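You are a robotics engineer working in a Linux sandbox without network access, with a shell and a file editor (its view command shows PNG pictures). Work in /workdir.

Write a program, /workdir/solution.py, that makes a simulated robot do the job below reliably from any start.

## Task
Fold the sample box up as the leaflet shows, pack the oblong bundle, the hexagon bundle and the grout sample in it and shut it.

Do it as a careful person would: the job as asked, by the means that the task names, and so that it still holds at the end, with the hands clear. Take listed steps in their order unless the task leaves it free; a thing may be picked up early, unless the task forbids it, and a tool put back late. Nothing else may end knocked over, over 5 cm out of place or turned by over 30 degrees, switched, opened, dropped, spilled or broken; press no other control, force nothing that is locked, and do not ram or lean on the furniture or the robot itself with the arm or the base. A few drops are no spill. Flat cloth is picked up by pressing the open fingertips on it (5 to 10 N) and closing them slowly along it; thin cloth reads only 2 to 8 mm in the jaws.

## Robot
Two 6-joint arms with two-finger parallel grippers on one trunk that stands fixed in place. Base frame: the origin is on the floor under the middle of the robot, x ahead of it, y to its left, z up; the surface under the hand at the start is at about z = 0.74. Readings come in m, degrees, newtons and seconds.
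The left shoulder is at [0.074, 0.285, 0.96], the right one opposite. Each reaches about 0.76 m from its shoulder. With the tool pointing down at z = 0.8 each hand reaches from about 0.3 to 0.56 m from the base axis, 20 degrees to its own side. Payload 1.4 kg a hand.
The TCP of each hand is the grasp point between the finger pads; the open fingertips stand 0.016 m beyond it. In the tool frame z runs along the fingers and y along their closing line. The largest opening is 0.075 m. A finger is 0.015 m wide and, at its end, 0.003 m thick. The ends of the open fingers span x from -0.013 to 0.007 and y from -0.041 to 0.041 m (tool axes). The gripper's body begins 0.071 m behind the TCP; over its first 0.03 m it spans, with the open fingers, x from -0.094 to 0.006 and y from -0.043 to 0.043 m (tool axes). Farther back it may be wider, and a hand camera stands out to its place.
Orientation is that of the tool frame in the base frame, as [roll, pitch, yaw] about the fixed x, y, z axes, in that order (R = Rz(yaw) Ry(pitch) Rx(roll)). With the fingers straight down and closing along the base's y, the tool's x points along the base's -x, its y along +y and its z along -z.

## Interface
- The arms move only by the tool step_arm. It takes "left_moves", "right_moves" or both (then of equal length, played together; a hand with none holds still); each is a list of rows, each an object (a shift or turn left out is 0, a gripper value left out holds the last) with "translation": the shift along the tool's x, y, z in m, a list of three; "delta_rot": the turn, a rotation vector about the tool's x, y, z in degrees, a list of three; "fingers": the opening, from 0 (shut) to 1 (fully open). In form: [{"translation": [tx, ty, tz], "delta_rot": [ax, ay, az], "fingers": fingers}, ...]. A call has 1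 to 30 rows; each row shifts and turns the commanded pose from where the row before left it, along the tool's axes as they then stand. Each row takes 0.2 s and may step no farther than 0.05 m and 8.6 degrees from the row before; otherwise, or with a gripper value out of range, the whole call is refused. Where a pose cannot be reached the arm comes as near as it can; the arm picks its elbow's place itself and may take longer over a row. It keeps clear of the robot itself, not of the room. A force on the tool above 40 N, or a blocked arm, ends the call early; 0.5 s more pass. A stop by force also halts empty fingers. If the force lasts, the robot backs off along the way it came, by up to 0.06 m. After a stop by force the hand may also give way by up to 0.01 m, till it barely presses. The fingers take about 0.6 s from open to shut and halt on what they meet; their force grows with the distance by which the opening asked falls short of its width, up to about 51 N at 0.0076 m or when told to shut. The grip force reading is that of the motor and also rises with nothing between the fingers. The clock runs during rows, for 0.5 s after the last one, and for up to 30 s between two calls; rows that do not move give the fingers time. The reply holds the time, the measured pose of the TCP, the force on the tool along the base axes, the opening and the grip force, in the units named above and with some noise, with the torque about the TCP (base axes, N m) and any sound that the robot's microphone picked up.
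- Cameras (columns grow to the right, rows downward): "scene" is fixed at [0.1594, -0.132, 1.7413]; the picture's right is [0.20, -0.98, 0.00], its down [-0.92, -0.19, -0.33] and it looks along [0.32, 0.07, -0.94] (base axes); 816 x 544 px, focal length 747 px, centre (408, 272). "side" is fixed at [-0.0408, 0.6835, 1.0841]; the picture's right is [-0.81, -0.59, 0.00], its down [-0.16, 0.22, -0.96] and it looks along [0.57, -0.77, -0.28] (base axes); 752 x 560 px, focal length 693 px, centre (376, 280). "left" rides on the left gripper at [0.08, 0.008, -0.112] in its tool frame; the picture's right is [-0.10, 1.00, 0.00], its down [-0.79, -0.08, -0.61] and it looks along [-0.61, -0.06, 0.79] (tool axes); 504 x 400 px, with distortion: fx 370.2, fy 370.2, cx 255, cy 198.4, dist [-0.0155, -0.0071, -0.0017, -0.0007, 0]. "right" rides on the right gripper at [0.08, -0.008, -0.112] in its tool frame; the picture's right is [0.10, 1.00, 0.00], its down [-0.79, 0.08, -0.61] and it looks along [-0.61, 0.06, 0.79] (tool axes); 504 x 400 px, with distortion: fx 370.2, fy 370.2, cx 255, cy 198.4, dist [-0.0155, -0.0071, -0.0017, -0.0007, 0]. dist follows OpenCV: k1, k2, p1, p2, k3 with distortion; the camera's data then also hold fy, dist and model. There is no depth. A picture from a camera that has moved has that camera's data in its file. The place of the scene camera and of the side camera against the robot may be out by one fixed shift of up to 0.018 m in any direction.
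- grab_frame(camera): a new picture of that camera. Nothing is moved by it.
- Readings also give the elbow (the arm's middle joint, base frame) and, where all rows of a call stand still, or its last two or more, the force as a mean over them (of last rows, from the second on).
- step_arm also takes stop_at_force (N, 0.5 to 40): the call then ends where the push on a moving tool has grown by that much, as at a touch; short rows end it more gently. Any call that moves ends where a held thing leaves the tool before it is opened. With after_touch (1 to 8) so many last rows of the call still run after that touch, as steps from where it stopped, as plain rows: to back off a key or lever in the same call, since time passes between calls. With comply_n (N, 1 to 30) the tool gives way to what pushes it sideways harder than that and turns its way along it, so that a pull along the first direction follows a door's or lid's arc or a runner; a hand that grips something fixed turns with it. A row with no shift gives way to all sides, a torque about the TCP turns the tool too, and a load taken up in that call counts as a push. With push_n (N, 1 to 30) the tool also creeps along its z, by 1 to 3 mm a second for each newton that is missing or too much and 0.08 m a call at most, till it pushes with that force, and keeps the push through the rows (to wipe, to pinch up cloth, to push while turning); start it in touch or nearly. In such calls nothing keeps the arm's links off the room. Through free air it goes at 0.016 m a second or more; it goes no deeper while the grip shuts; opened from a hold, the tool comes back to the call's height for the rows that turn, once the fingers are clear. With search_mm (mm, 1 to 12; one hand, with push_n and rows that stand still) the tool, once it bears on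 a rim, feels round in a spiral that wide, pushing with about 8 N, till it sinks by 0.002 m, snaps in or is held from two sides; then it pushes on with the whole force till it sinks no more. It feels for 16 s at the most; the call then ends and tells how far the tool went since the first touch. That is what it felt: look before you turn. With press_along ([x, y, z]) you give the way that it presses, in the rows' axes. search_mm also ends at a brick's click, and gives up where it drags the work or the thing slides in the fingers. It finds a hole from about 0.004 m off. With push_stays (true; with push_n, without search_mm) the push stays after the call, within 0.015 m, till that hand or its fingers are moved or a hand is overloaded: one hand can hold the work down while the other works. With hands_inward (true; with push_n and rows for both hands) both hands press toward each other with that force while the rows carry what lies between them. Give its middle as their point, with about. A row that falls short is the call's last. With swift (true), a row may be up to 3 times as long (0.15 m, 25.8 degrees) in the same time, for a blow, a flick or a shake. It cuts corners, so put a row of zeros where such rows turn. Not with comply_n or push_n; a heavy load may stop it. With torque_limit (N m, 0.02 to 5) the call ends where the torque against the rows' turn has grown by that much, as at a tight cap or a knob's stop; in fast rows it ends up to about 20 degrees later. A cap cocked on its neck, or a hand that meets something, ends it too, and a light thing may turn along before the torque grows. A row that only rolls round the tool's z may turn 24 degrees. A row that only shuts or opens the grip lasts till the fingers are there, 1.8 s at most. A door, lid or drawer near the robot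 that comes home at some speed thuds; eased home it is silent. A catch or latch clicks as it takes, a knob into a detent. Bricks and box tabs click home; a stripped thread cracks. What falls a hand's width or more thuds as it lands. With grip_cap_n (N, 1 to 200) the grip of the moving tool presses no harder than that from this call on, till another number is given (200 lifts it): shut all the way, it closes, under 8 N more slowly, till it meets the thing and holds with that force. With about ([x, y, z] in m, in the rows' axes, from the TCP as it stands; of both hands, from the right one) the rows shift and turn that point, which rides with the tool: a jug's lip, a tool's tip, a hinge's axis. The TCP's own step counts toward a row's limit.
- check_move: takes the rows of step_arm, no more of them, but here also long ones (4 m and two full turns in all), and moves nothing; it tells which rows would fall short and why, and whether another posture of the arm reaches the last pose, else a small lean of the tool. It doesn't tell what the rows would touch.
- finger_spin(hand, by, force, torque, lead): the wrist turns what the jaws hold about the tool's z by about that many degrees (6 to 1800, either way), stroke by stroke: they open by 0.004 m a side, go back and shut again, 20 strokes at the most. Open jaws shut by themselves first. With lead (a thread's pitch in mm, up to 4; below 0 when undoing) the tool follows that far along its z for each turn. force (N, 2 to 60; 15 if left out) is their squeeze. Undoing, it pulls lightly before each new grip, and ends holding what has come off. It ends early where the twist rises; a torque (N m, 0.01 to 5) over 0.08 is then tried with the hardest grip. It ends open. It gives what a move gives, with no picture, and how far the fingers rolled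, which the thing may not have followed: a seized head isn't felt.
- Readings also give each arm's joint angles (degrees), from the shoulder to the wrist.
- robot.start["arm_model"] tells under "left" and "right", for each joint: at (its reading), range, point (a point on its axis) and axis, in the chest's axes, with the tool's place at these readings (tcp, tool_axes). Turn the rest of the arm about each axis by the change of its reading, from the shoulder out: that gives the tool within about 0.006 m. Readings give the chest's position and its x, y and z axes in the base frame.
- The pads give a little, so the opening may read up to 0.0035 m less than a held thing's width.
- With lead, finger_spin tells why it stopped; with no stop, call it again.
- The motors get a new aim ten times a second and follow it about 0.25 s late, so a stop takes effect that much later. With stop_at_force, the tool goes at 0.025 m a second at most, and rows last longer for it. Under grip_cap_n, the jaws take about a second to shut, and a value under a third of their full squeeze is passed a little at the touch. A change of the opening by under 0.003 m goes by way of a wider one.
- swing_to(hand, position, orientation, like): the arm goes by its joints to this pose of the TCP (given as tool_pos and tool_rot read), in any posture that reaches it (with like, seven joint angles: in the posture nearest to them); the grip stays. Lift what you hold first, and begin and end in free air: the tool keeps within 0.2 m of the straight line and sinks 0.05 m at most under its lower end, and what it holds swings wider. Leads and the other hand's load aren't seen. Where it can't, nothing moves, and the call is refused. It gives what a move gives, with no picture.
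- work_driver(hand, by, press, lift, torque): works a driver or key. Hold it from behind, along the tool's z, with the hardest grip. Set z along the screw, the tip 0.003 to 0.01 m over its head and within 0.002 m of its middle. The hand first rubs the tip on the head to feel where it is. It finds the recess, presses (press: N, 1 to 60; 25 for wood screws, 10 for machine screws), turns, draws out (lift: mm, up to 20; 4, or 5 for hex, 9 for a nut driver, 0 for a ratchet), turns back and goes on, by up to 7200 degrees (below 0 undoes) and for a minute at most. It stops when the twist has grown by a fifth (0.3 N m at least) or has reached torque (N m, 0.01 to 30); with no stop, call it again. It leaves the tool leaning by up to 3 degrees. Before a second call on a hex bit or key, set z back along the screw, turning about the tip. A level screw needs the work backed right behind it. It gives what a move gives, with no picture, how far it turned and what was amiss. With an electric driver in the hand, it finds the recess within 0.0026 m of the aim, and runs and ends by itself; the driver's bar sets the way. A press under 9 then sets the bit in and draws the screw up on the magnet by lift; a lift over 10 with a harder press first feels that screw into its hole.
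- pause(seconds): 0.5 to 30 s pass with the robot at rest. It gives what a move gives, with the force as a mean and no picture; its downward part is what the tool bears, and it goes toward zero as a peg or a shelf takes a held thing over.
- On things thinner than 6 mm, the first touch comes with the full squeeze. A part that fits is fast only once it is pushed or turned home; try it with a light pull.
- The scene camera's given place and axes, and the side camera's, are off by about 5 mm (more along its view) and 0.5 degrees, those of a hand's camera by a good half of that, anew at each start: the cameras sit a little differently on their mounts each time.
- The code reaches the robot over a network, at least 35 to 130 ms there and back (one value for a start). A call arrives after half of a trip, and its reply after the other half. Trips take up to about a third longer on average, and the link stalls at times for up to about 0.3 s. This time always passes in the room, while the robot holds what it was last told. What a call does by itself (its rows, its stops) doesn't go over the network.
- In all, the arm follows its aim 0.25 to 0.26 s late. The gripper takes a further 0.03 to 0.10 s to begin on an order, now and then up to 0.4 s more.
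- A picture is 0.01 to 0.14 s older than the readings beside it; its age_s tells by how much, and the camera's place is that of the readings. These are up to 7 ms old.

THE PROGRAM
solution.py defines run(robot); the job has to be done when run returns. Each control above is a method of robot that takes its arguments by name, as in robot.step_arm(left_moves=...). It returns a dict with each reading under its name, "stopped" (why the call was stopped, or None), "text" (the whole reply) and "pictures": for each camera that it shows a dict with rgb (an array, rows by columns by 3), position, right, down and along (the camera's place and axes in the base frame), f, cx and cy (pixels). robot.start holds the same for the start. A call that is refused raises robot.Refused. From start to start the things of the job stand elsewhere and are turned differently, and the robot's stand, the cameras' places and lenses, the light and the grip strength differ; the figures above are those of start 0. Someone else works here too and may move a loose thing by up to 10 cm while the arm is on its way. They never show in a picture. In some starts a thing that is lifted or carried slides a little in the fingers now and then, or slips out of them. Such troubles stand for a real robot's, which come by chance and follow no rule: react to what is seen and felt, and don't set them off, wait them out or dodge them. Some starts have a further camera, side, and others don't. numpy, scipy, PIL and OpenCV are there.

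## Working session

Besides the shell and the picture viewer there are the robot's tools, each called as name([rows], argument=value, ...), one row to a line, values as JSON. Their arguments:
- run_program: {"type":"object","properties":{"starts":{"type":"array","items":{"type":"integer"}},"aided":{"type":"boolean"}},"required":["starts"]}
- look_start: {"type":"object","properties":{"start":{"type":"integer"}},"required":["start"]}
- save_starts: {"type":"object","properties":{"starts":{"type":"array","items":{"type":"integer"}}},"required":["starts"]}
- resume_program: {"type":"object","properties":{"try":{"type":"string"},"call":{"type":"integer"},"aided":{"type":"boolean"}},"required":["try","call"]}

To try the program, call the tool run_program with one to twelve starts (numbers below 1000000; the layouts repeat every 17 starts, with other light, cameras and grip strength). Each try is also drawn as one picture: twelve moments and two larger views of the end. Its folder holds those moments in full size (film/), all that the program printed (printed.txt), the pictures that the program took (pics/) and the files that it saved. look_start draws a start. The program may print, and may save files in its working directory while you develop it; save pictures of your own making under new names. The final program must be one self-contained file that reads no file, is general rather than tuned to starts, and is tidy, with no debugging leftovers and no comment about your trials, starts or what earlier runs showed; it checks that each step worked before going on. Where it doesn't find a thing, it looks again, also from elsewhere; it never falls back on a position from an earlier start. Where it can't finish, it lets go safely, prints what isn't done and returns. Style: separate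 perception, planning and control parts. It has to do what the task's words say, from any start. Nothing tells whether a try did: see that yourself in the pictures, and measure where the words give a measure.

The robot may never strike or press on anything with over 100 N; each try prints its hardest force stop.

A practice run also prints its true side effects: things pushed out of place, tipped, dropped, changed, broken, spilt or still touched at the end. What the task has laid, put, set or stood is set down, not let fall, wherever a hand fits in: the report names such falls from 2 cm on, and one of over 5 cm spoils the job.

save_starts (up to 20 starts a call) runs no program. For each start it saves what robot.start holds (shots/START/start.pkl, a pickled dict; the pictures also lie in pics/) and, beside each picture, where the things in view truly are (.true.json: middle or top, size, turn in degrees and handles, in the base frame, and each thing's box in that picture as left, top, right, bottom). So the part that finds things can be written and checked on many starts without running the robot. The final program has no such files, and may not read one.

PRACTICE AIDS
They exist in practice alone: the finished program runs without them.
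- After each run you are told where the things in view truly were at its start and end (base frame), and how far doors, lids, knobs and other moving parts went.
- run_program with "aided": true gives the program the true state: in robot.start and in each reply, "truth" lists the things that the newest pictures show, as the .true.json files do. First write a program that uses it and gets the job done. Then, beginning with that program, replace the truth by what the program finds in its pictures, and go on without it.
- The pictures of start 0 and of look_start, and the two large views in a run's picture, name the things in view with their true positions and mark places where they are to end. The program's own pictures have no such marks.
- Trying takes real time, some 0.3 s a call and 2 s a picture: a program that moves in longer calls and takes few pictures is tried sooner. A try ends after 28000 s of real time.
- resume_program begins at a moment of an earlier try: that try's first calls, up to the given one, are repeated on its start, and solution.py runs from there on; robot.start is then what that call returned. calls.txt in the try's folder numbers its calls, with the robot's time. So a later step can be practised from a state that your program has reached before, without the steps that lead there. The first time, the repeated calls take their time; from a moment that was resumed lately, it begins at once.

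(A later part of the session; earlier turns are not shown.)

View /tmp/m0.png

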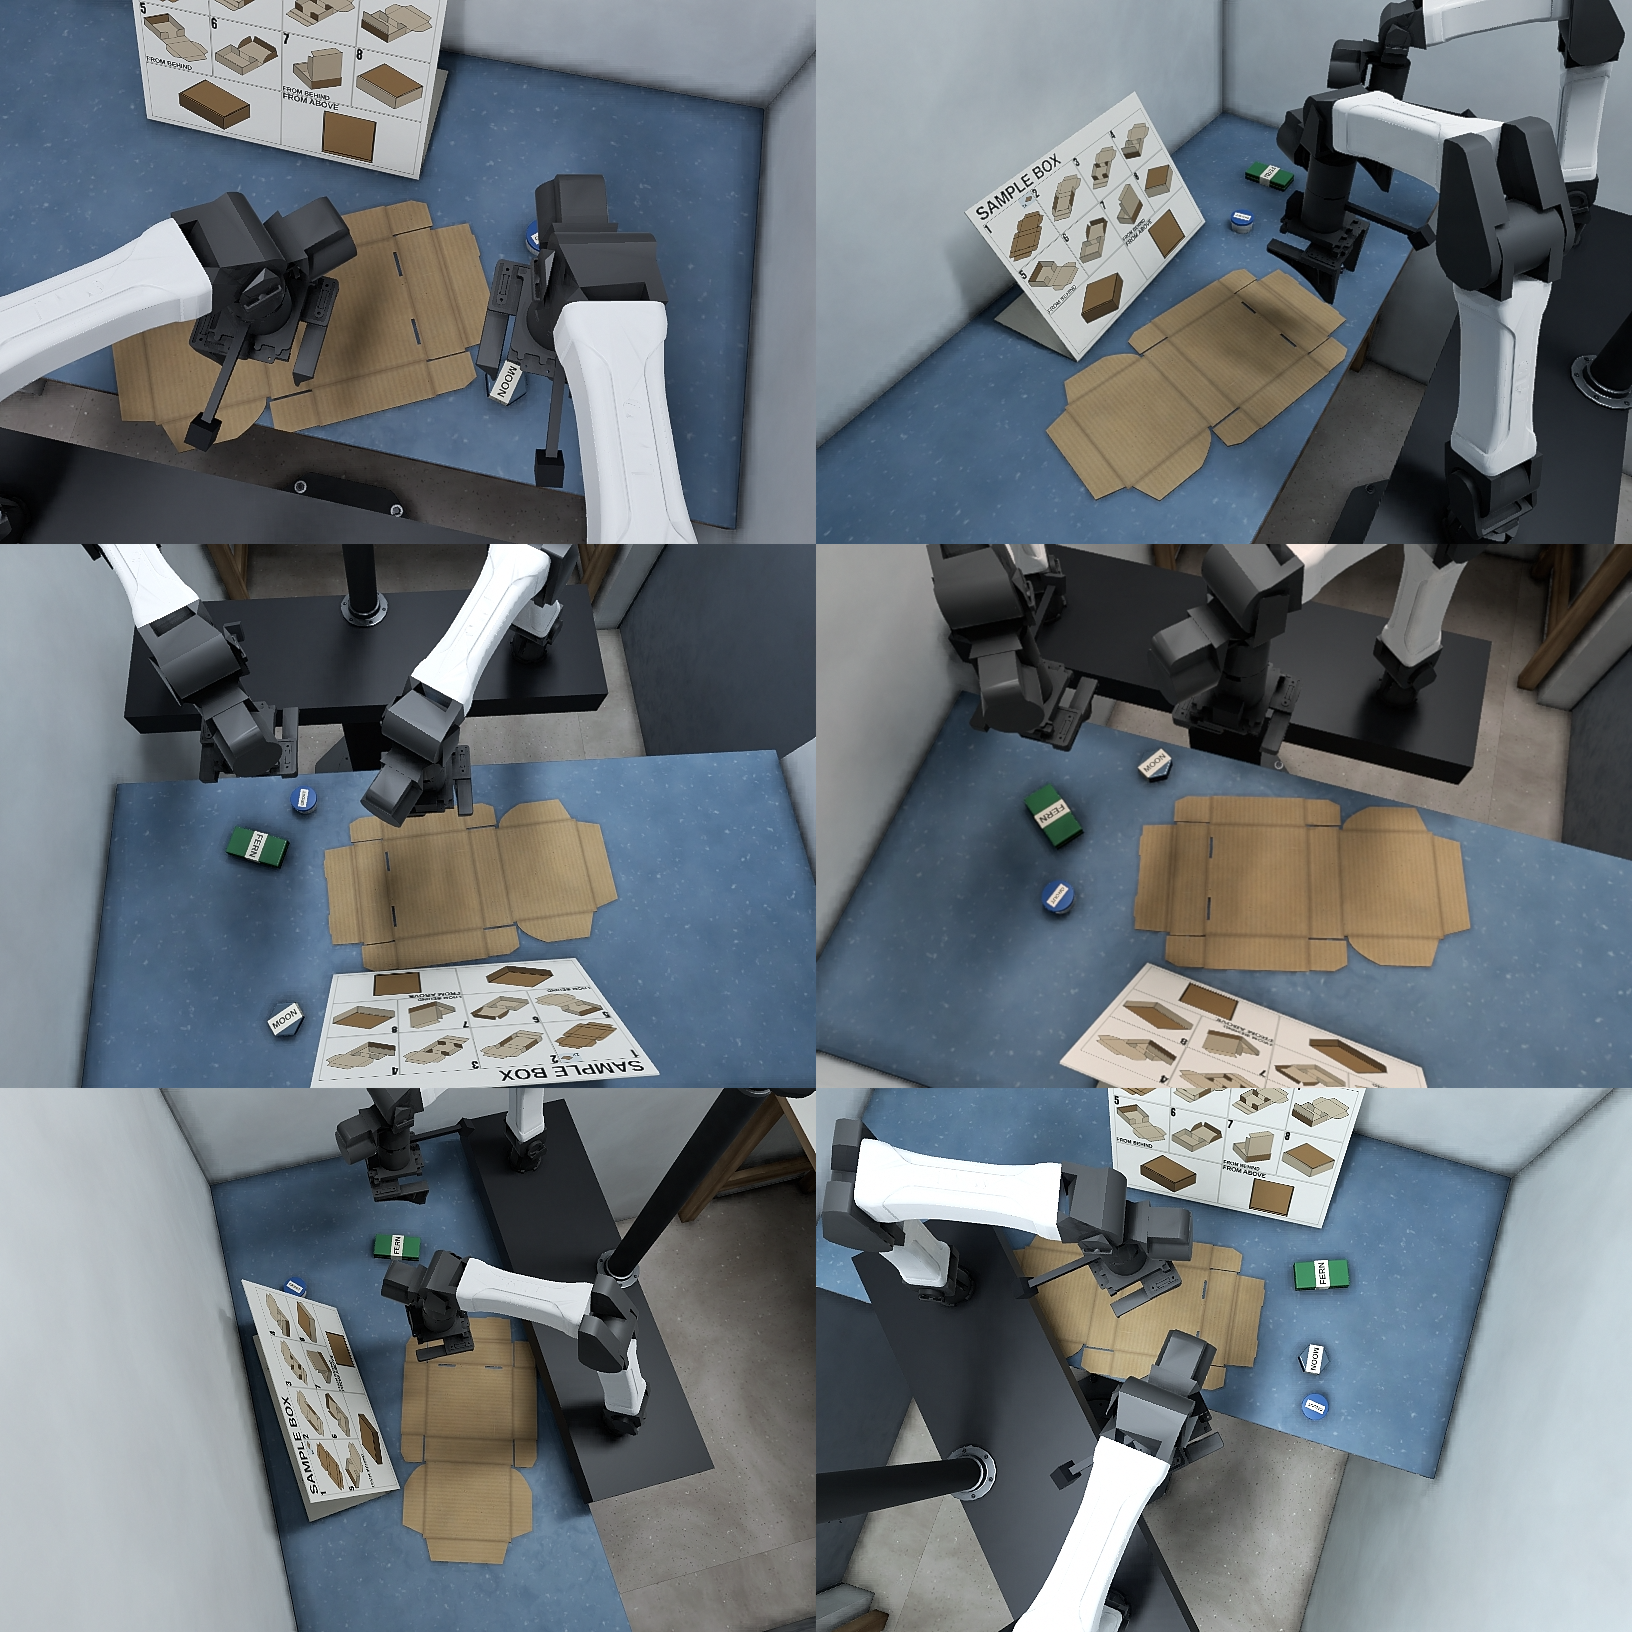

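View /tmp/m1.png

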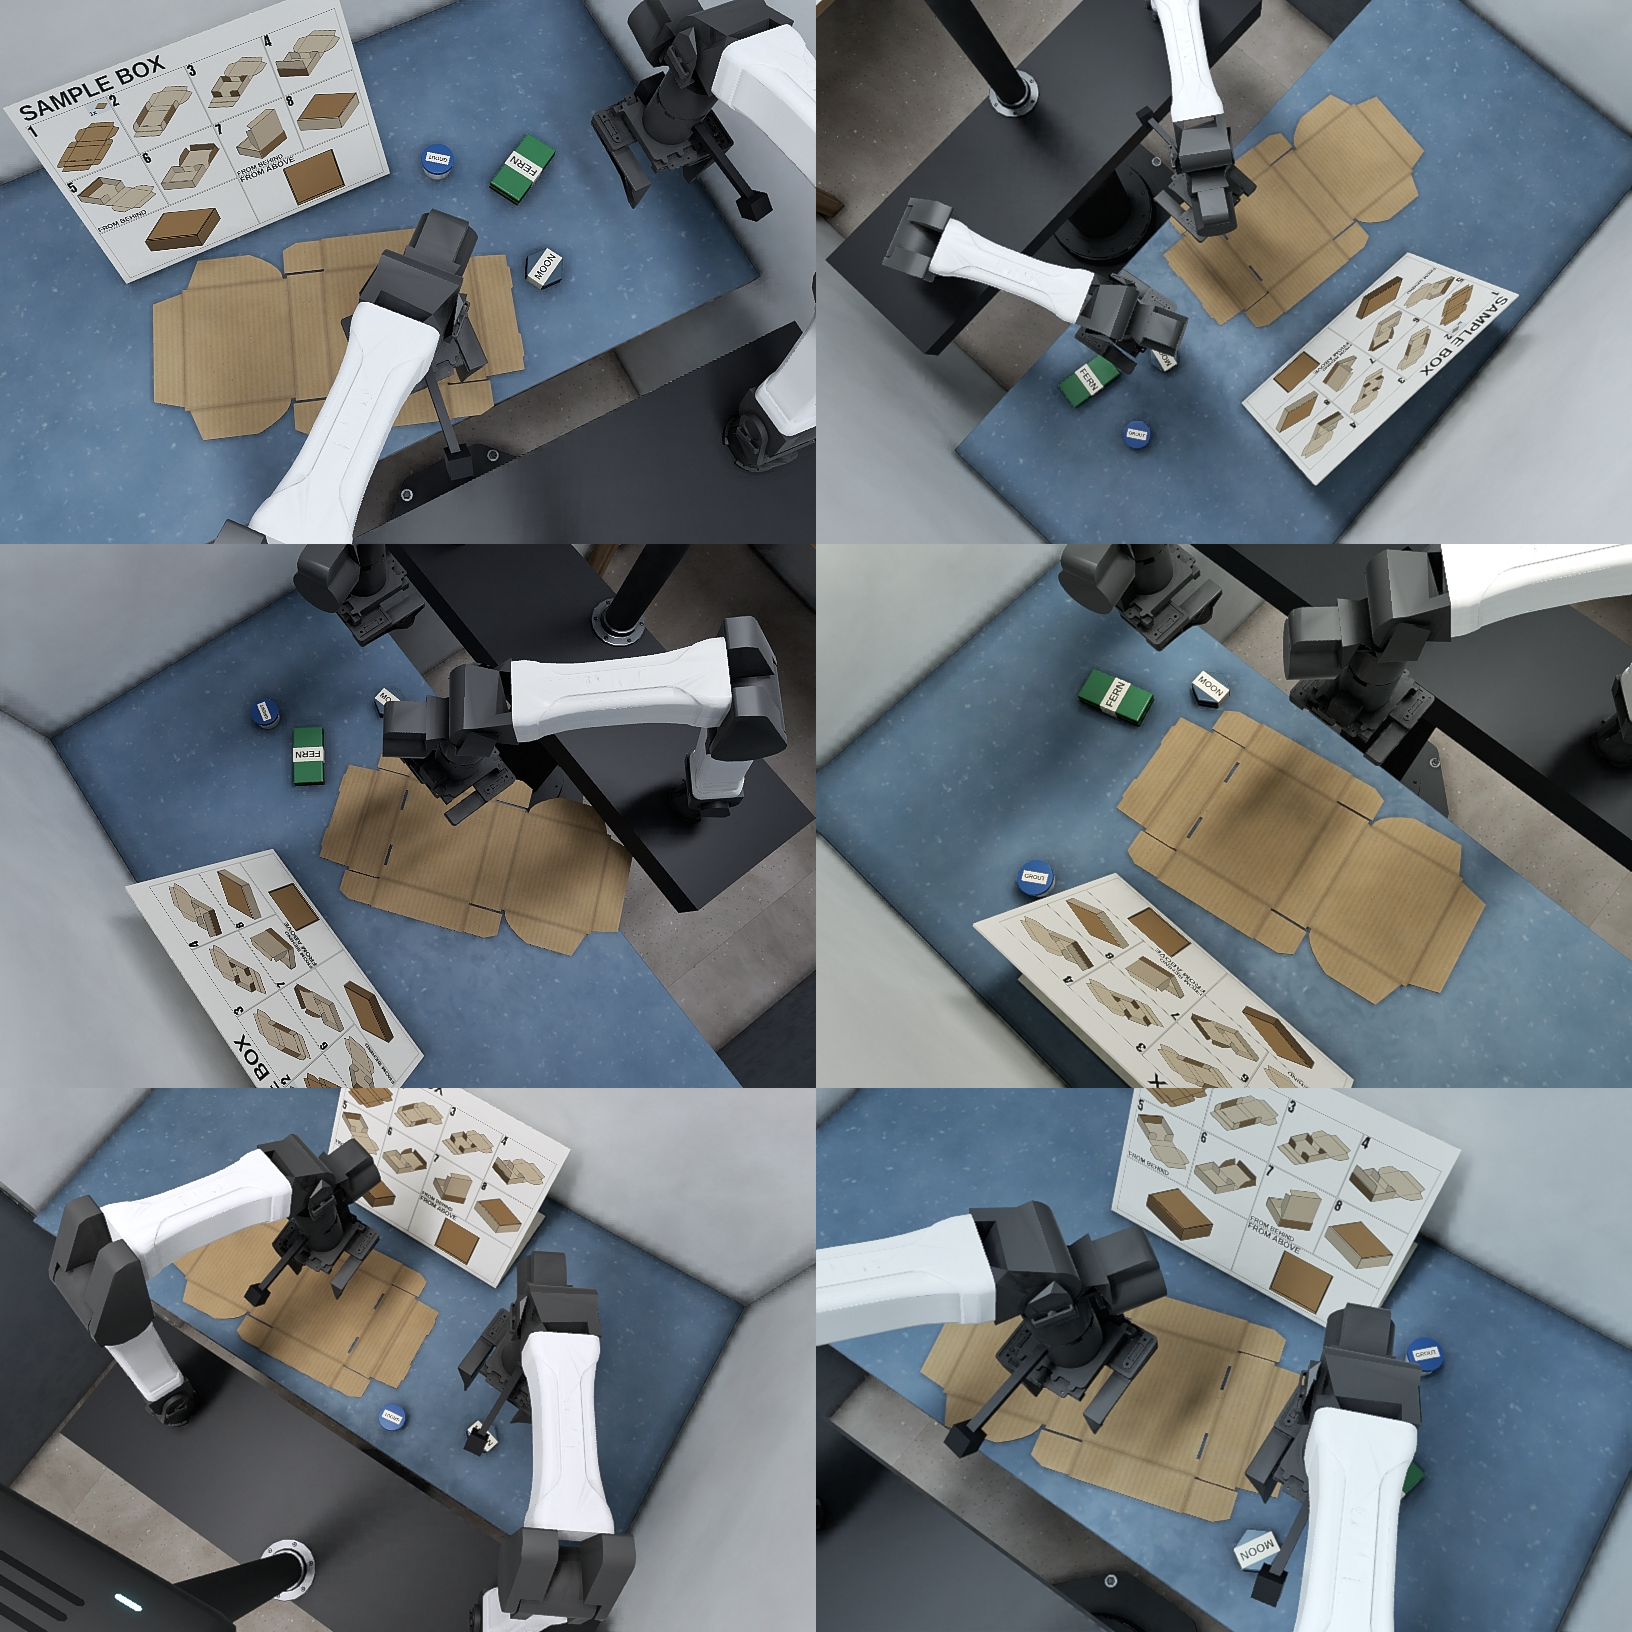

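View /tmp/m2.png

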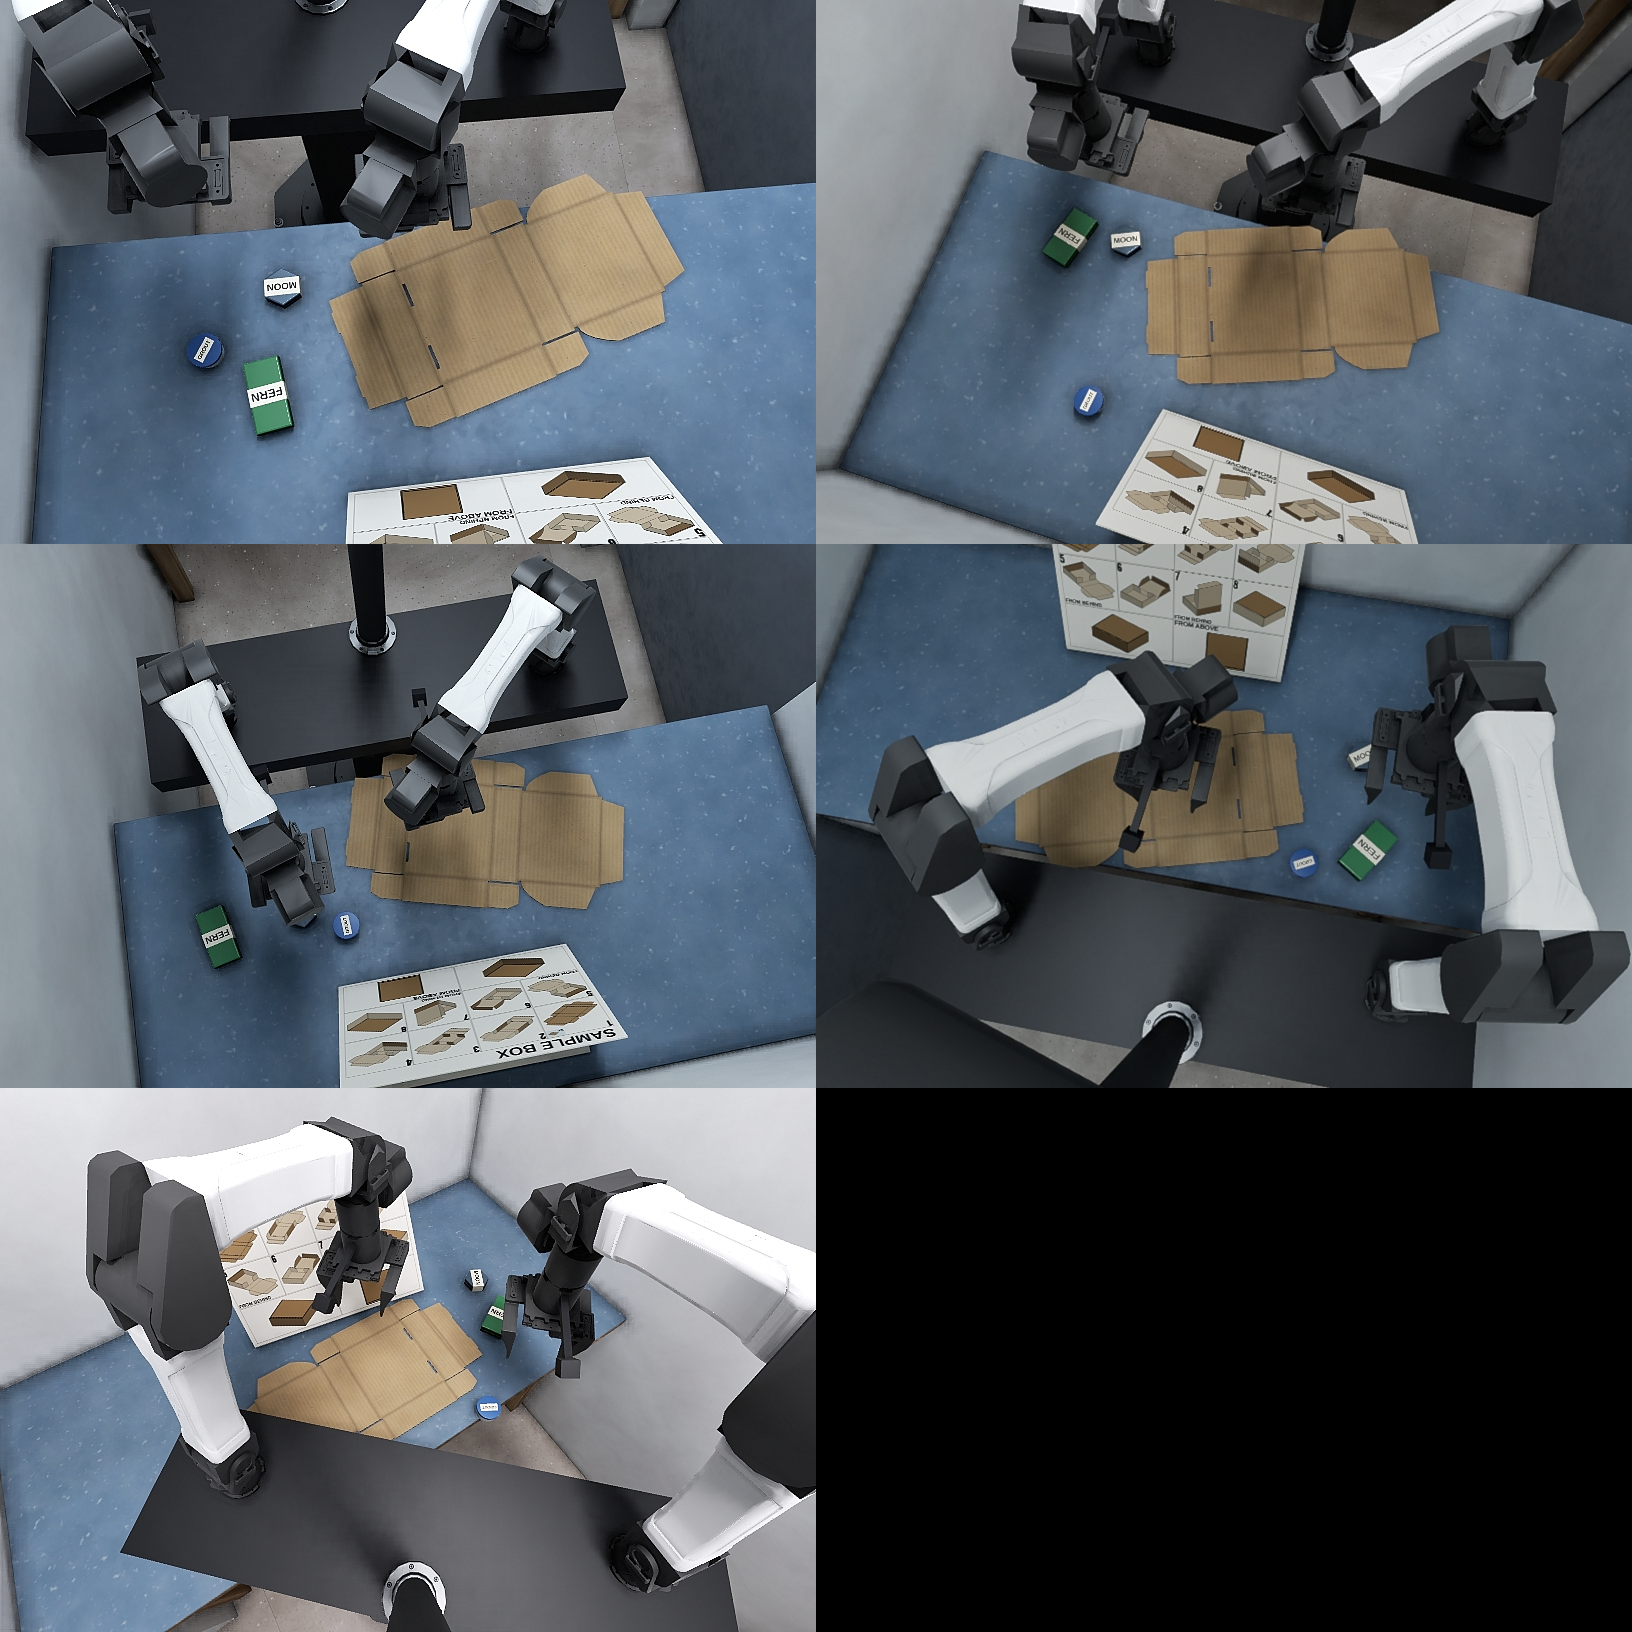

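```bash
cd /workdir; mkdir -p dev; cat > dev/util.py <<'E'
import json,pickle,numpy as np,cv2
from PIL import Image
def start(s): return pickle.load(open(f'/workdir/shots/{s}/start.pkl','rb'))
def truth(s):
    T={}
    for c in ['scene','left','right','side']:
        try:
            for t in json.load(open(f'/workdir/shots/{s}/pics/000_{c}.true.json'))['things']: T[t['name']]=t
        except Exception as e: pass
    return T
def proj(p,P):
    P=np.asarray(P,float)-np.array(p['position'])
    x=P@np.array(p['right']);y=P@np.array(p['down']);z=P@np.array(p['along'])
    x=x/z;y=y/z
    if 'dist' in p:
        k1,k2,p1,p2,k3=p['dist'];r=x*x+y*y;g=1+k1*r+k2*r*r+k3*r**3
        x,y=x*g+2*p1*x*y+p2*(r+2*x*x),y*g+p1*(r+2*y*y)+2*p2*x*y
    return np.stack([p['f']*x+p['cx'],p.get('fy',p['f'])*y+p['cy']],-1)
def ortho(p,c,yaw,ext,res=0.0005,z=0.743):
    u=np.arange(ext[0],ext[1],res);v=np.arange(ext[3],ext[2],-res)
    U,V=np.meshgrid(u,v);a=np.radians(yaw)
    P=np.stack([c[0]+U*np.cos(a)-V*np.sin(a),c[1]+U*np.sin(a)+V*np.cos(a),np.full(U.shape,z)],-1)
    q=proj(p,P).astype(np.float32)
    return cv2.remap(p['rgb'],q[...,0],q[...,1],cv2.INTER_CUBIC)
E
cd dev; python3 - <<'E'
from util import *
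im=start(6)['pictures']['scene']['rgb']
src=np.float32([[3,106],[330,-22],[389,173],[128,282]]);dst=np.float32([[0,0],[1600,0],[1600,1200],[0,1200]])
Image.fromarray(cv2.warpPerspective(im,cv2.getPerspectiveTransform(src,dst),(1600,1200),flags=cv2.INTER_CUBIC)).save('/tmp/leaf.png')
T=truth(12);b=T['sample box']
o=ortho(start(12)['pictures']['scene'],b['centre'],b['yaw'],[-.17,.17,-.22,.35],0.0004)
Image.fromarray(o).save('/tmp/o.png')
names={}
for s in range(17):
    T=truth(s);b=T['sample box'];a=np.radians(b['yaw']);R=np.array([[np.cos(a),np.sin(a),0],[-np.sin(a),np.cos(a),0],[0,0,1]])
    for n,t in T.items():
        if 'pivot' in t:
            names.setdefault(n,[]).append(np.r_[R@(np.array(t['centre'])-b['centre']),R@(np.array(t['pivot'])-b['centre']),R@t['axis'],t['shut_open'],R@(np.array(t.get('handles',[t['centre']])[0])-b['centre'])])
np.set_printoptions(precision=4,suppress=True,linewidth=200)
for n,v in names.items(): print(n,len(v),np.mean(v,0))
E
```

```text
sample box left back ear 17 [-0.1172  0.1068  0.     -0.118   0.0782  0.      1.0003 -0.0001  0.     90.      0.     -0.107   0.1288  0.    ]
sample box back wall 17 [-0.0002  0.1072  0.     -0.0002  0.0817  0.      1.0003 -0.0001  0.     90.      0.     -0.0002  0.1072  0.    ]
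sample box left lid wing 13 [-0.1068  0.2125  0.     -0.087   0.2095  0.      0.0008  1.0003  0.     90.      0.     -0.1221  0.2244  0.    ]
sample box left side 17 [-0.1171  0.      0.     -0.0916 -0.      0.      0.0001  1.0003  0.     90.      0.     -0.1171  0.      0.    ]
sample box lid 14 [-0.0001  0.2093  0.     -0.      0.1327  0.      1.0007 -0.0011  0.     90.      0.     -0.0001  0.2093  0.    ]
sample box left front ear 17 [-0.1168 -0.1076  0.     -0.1179 -0.0782  0.     -1.0003  0.0001  0.     90.      0.     -0.1068 -0.1301  0.    ]
sample box right back ear 14 [ 0.1168  0.1071  0.      0.1176  0.0786  0.      0.9998  0.0003  0.     90.      0.      0.1124  0.129   0.    ]
sample box lid flap 2 [ 0.0013  0.307   0.      0.0015  0.2857  0.      0.9999 -0.0049  0.     90.      0.      0.0011  0.3207  0.    ]
sample box right lid wing 1 [ 0.1089  0.2116  0.      0.0897  0.2091  0.     -0.0031 -0.9973  0.     90.      0.      0.1242  0.224   0.    ]
sample box front wall 17 [-0.0001 -0.1072  0.     -0.0001 -0.0816  0.     -1.0003  0.0001  0.     90.      0.     -0.0001 -0.1072  0.    ]
sample box right side 16 [ 0.117   0.0002  0.      0.0915  0.0001  0.      0.0003 -1.0001  0.     90.      0.      0.117   0.0002  0.    ]
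sample box wall top 16 [ 0.0001 -0.136   0.      0.     -0.1324  0.     -1.0005 -0.0001  0.     90.      0.      0.0001 -0.136   0.    ]
sample box inner wall 14 [-0.     -0.1644  0.      0.0001 -0.1393  0.     -1.0001  0.      0.     90.      0.      0.     -0.1817  0.    ]
sample box right front ear 10 [ 0.1171 -0.1074  0.      0.1177 -0.0781  0.     -1.0009 -0.0007  0.     90.      0.      0.1129 -0.13    0.    ]
```

View /tmp/leaf.png

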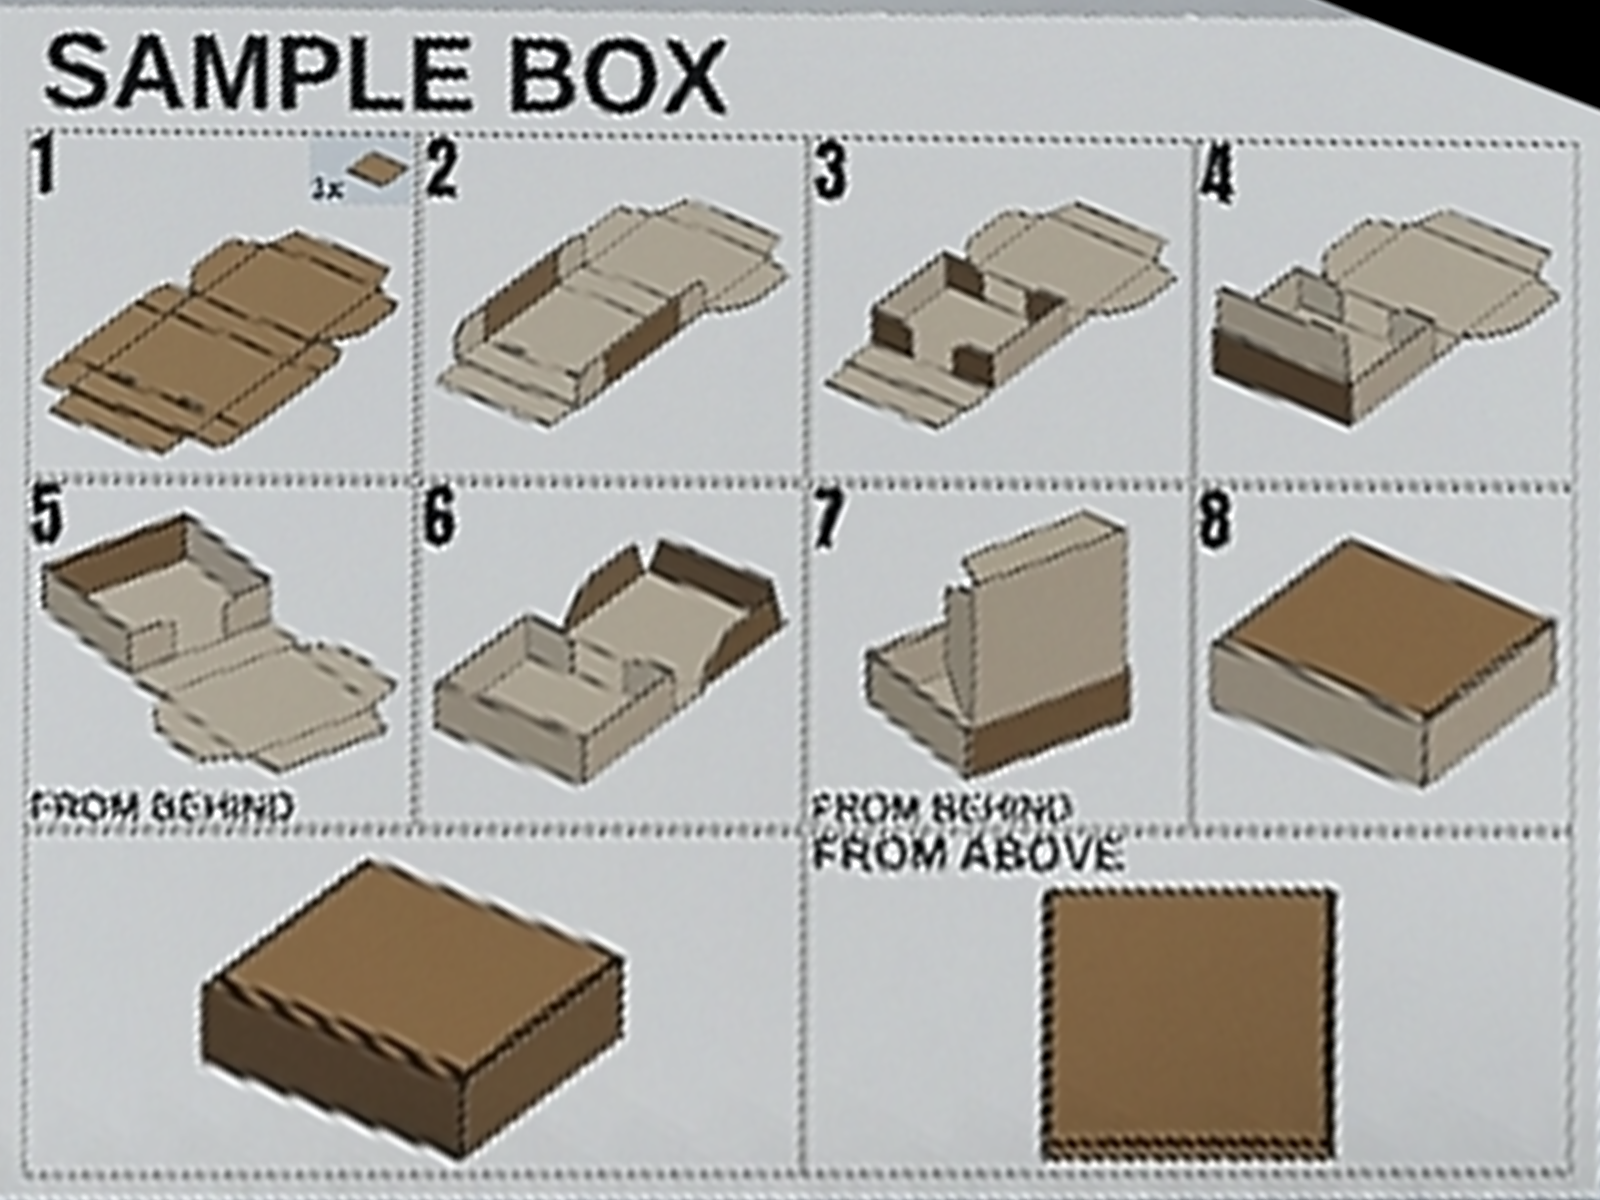

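View /tmp/o.png

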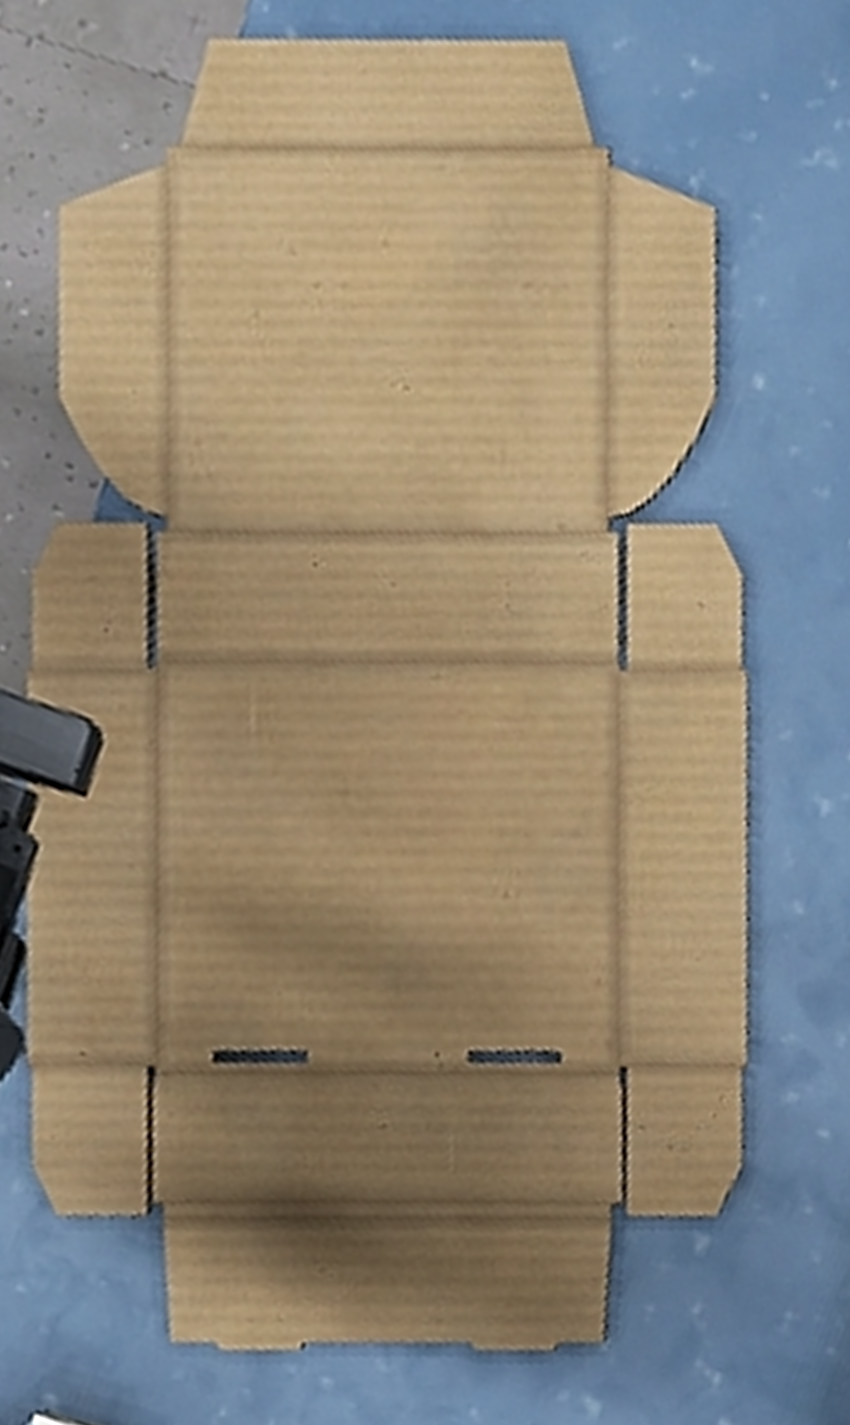

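```bash
cd /workdir; cat > solution.py <<'E'
import numpy as np, time, os
from scipy.spatial.transform import Rotation as Rot
def run(robot):
    print(os.getcwd(), os.listdir('.'), [m for m in dir(robot) if not m.startswith('_')])
    def show(r,t=''):
        print(t,{k:v for k,v in r.items() if k in('time_s','stopped','right_tool_pos','right_tool_rot','right_force','right_width')},list(r.get('pictures',{})))
    show(robot.start)
    t=time.time()
    r=robot.step_arm(right_moves=[{'translation':[0,0,0]}]*2); show(r,'still'); print(r['text'],time.time()-t)
    for i in range(3):
        r=robot.step_arm(right_moves=[{'translation':[0,0,0]}]*2); show(r,'still')
    for i in range(6):
        r=robot.step_arm(right_moves=[{'translation':[-0.002,0,0]}]); show(r,'x2mm')
    for i in range(6):
        r=robot.step_arm(right_moves=[{'translation':[0,0,-0.002]}]); show(r,'z2mm')
    for i in range(6):
        r=robot.step_arm(right_moves=[{'translation':[0,0.002,0]}]); show(r,'y2mm')
    r=robot.step_arm(right_moves=[{'translation':[-0.01,0,0]}]*10); show(r,'x100')
    r=robot.step_arm(right_moves=[{'translation':[0,0,0.01]}]*10); show(r,'z100')
    r=robot.step_arm(right_moves=[{'translation':[0,0,-0.01]}]*10); show(r,'z-100')
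    r=robot.step_arm(right_moves=[{'translation':[0.01,0,0]}]*10); show(r,'x-100')
    print(robot.check_move(right_moves=[{'translation':[-0.5,0,0]}]))
    t=time.time()
    r=robot.grab_frame(camera='scene'); print(r.keys(),r['text'],time.time()-t); print(r.get('truth'))
    r=robot.pause(seconds=1); print(r['text'])
E
python3 - <<'E'
import sys; sys.path.insert(0,'dev')
from util import *
ims=[Image.fromarray(start(s)['pictures']['side']['rgb']) for s in range(17)]
M=Image.new('RGB',(500*4,372*5))
for i,im in enumerate(ims): M.paste(im.resize((500,372)),((i%4)*500,(i//4)*372))
M.save('/tmp/m0.png')
for s in range(17): print(s,start(s)['pictures']['side']['position'])
E
```

```text
0 [-0.0408  0.6835  1.0841]
1 [ 0.7624 -0.0515  1.7733]
2 [ 0.0764 -0.1624  2.0517]
3 [-0.1466  0.7357  1.2122]
4 [-0.0259  0.145   2.0752]
5 [0.2455 0.6679 1.5775]
6 [0.0213 0.7329 1.2605]
7 [0.1073 0.6692 1.5369]
8 [-0.0695  0.7466  1.1513]
9 [0.1554 0.7164 1.2345]
10 [0.4485 0.2531 2.1565]
11 [0.135  0.7607 1.2347]
12 [-0.1445  0.6893  1.2338]
13 [0.095  0.0367 2.0683]
14 [-0.0396  0.667   1.9235]
15 [0.5341 0.148  2.0739]
16 [ 0.6042 -0.0667  2.0761]
```

run_program(starts=[0], aided=true)

```text
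start 0: the program ran to its end; ended at 30 s after 29 calls; force stops 0; side effects: none; picture: runs/002_start0/film.png
truly, at the start (base frame, m): sample box middle [0.415, -0.011, 0.741], turned 27.0 degrees; oblong bundle middle [0.444, -0.365, 0.75], turned -12.0 degrees; sample box inside top [0.415, -0.009, 0.743], turned 27.0 degrees; hexagon bundle middle [0.358, -0.232, 0.75], turned 76.0 degrees; grout sample middle [0.57, -0.247, 0.755], turned -47.0 degrees; sample box left back ear middle [0.263, 0.033, 0.741], turned to 0.0 degrees (shut 90.0, open 0.0); sample box back wall middle [0.368, 0.085, 0.741], turned to -0.0 degrees (shut 90.0, open 0.0); sample box left lid wing middle [0.225, 0.132, 0.741], turned to 0.0 degrees (shut 90.0, open 0.0); sample box left side middle [0.311, -0.063, 0.741], turned to 0.0 degrees (shut 90.0, open 0.0); sample box lid middle [0.322, 0.177, 0.741], turned to -0.0 degrees (shut 90.0, open 0.0); sample box left front ear middle [0.359, -0.159, 0.741], turned to -0.0 degrees (shut 90.0, open 0.0); sample box right back ear middle [0.472, 0.137, 0.741], turned to 0.0 degrees (shut 90.0, open 0.0); sample box lid flap middle [0.278, 0.264, 0.741], turned to 0.0 degrees (shut 90.0, open 0.0); sample box right lid wing middle [0.416, 0.227, 0.741], turned to 0.0 degrees (shut 90.0, open 0.0); sample box front wall middle [0.463, -0.107, 0.741], turned to -0.0 degrees (shut 90.0, open 0.0); sample box right side middle [0.52, 0.042, 0.741], turned to 0.0 degrees (shut 90.0, open 0.0)
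truly, at the end (base frame, m): sample box middle [0.415, -0.011, 0.741], turned 27.0 degrees; oblong bundle middle [0.444, -0.365, 0.75], turned -12.0 degrees; sample box inside top [0.415, -0.009, 0.743], turned 27.0 degrees; hexagon bundle middle [0.358, -0.232, 0.75], turned 76.0 degrees; grout sample middle [0.57, -0.247, 0.755], turned -47.0 degrees; sample box left back ear middle [0.263, 0.033, 0.741], turned to 0.0 degrees (shut 90.0, open 0.0); sample box back wall middle [0.368, 0.085, 0.741], turned to -0.0 degrees (shut 90.0, open 0.0); sample box left lid wing middle [0.225, 0.132, 0.741], turned to 0.0 degrees (shut 90.0, open 0.0); sample box left side middle [0.311, -0.063, 0.741], turned to 0.0 degrees (shut 90.0, open 0.0); sample box lid middle [0.322, 0.177, 0.741], turned to -0.0 degrees (shut 90.0, open 0.0); sample box left front ear middle [0.359, -0.159, 0.741], turned to -0.0 degrees (shut 90.0, open 0.0); sample box right back ear middle [0.472, 0.137, 0.741], turned to 0.0 degrees (shut 90.0, open 0.0); sample box lid flap middle [0.278, 0.264, 0.741], turned to 0.0 degrees (shut 90.0, open 0.0); sample box right lid wing middle [0.416, 0.227, 0.741], turned to 0.0 degrees (shut 90.0, open 0.0); sample box front wall middle [0.463, -0.107, 0.741], turned to -0.0 degrees (shut 90.0, open 0.0); sample box right side middle [0.52, 0.042, 0.741], turned to 0.0 degrees (shut 90.0, open 0.0)
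truly, parts that move: sample box left back ear turns from 90 (shut) to 0 (open) degrees: 0 at the start, 0 to 0 on the way, 0 at the end; sample box back wall turns from 90 (shut) to 0 (open) degrees: -0 at the start, -0 to -0 on the way, -0 at the end; sample box left lid wing turns from 90 (shut) to 0 (open) degrees: 0 at the start, 0 to 0 on the way, 0 at the end; sample box left side turns from 90 (shut) to 0 (open) degrees: 0 at the start, 0 to 0 on the way, 0 at the end; sample box lid turns from 90 (shut) to 0 (open) degrees: -0 at the start, -0 to -0 on the way, -0 at the end; sample box left front ear turns from 90 (shut) to 0 (open) degrees: -0 at the start, -0 to -0 on the way, -0 at the end; sample box right back ear turns from 90 (shut) to 0 (open) degrees: 0 at the start, 0 to 0 on the way, 0 at the end; sample box lid flap turns from 90 (shut) to 0 (open) degrees: 0 at the start, 0 to 0 on the way, 0 at the end
s': 'turns', 'axis': [-0.45, 0.89, 0.0], 'pivot': [0.244, 0.138, 0.741], 'now': 0.0, 'shut_open': [90.0, 0.0]}, {'name': 'sample box left side', 'centre': [0.311, -0.063, 0.741], 'moves': 'turns', 'axis': [-0.45, 0.89, 0.0], 'pivot': [0.334, -0.052, 0.741], 'now': 0.0, 'shut_open': [90.0, 0.0]}, {'name': 'sample box lid', 'centre': [0.322, 0.177, 0.741], 'moves': 'turns', 'axis': [0.89, 0.45, 0.0], 'pivot': [0.356, 0.108, 0.741], 'now': -0.0, 'shut_open': [90.0, 0.0]}, {'name': 'sample box left front ear', 'centre': [0.359, -0.159, 0.741], 'handles': [[0.378, -0.175, 0.741]], 'moves': 'turns', 'axis': [-0.89, -0.45, 0.0], 'pivot': [0.345, -0.133, 0.741], 'now': -0.0, 'shut_open': [90.0, 0.0]}, {'name': 'sample box right back ear', 'centre': [0.472, 0.137, 0.741], 'handles': [[0.459, 0.155, 0.741]], 'moves': 'turns', 'axis': [0.89, 0.45, 0.0], 'pivot':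 [0.486, 0.112, 0.741], 'now': 0.0, 'shut_open': [90.0, 0.0]}, {'name': 'sample box lid flap', 'centre': [0.278, 0.264, 0.741], 'handles': [[0.272, 0.276, 0.741]], 'moves': 'turns', 'axis': [0.89, 0.45, 0.0], 'pivot': [0.288, 0.245, 0.741], 'now': 0.0, 'shut_open': [90.0, 0.0]}, {'name': 'sample box right lid wing', 'centre': [0.416, 0.227, 0.741], 'handles': [[0.424, 0.245, 0.741]], 'moves': 'turns', 'axis': [0.45, -0.89, 0.0], 'pivot': [0.4, 0.216, 0.741], 'now': 0.0, 'shut_open': [90.0, 0.0]}, {'name': 'sample box front wall', 'centre': [0.463, -0.107, 0.741], 'moves': 'turns', 'axis': [-0.89, -0.45, 0.0], 'pivot': [0.452, -0.084, 0.741], 'now': -0.0, 'shut_open': [90.0, 0.0]}, {'name': 'sample box right side', 'centre': [0.52, 0.042, 0.741], 'moves': 'turns', 'axis': [0.45, -0.89, 0.0], 'pivot': [0.497, 0.03, 0.741], 'now': 0.0, 'shut_open': [90.0, 0.0]}]
time_s: 29.7
left_tool_pos: [0.2742, 0.0314, 0.9524]
left_tool_rot: [-179.7, 1.2, 179.7]
left_force: [0.1, 0.6, -0.2]
left_mean force: [-0.1, 0.04, -0.13]
left_wrist_torque: [0.0, -0.02, 0.01]
left_width: 0.0749
left_finger_force: 0.2
left_joint angles: [46.4, 21.4, 0.0, 85.1, 72.5, 90.7, 46.2]
left_elbow: [0.1361, 0.2185, 1.2084]
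right_tool_pos: [0.2906, -0.2272, 1.0096]
right_tool_rot: [179.3, -0.3, -180.0]
right_force: [1.4, 0.1, 0.8]
right_mean force: [1.72, 0.02, 0.8]
right_wrist_torque: [-0.01, -0.03, 0.02]
right_width: 0.075
right_finger_force: 0.1
right_joint angles: [14.4, 2.9, 0.0, 94.9, 82.3, 89.2, 14.4]
right_elbow: [0.0932, -0.2916, 1.2246]
chest position: [0.0002, -0.0, 0.9599]
chest axes: [[1.0, 0.0, 0.0], [0.0, 1.0, 0.0], [0.0, 0.0, 1.0]]
```

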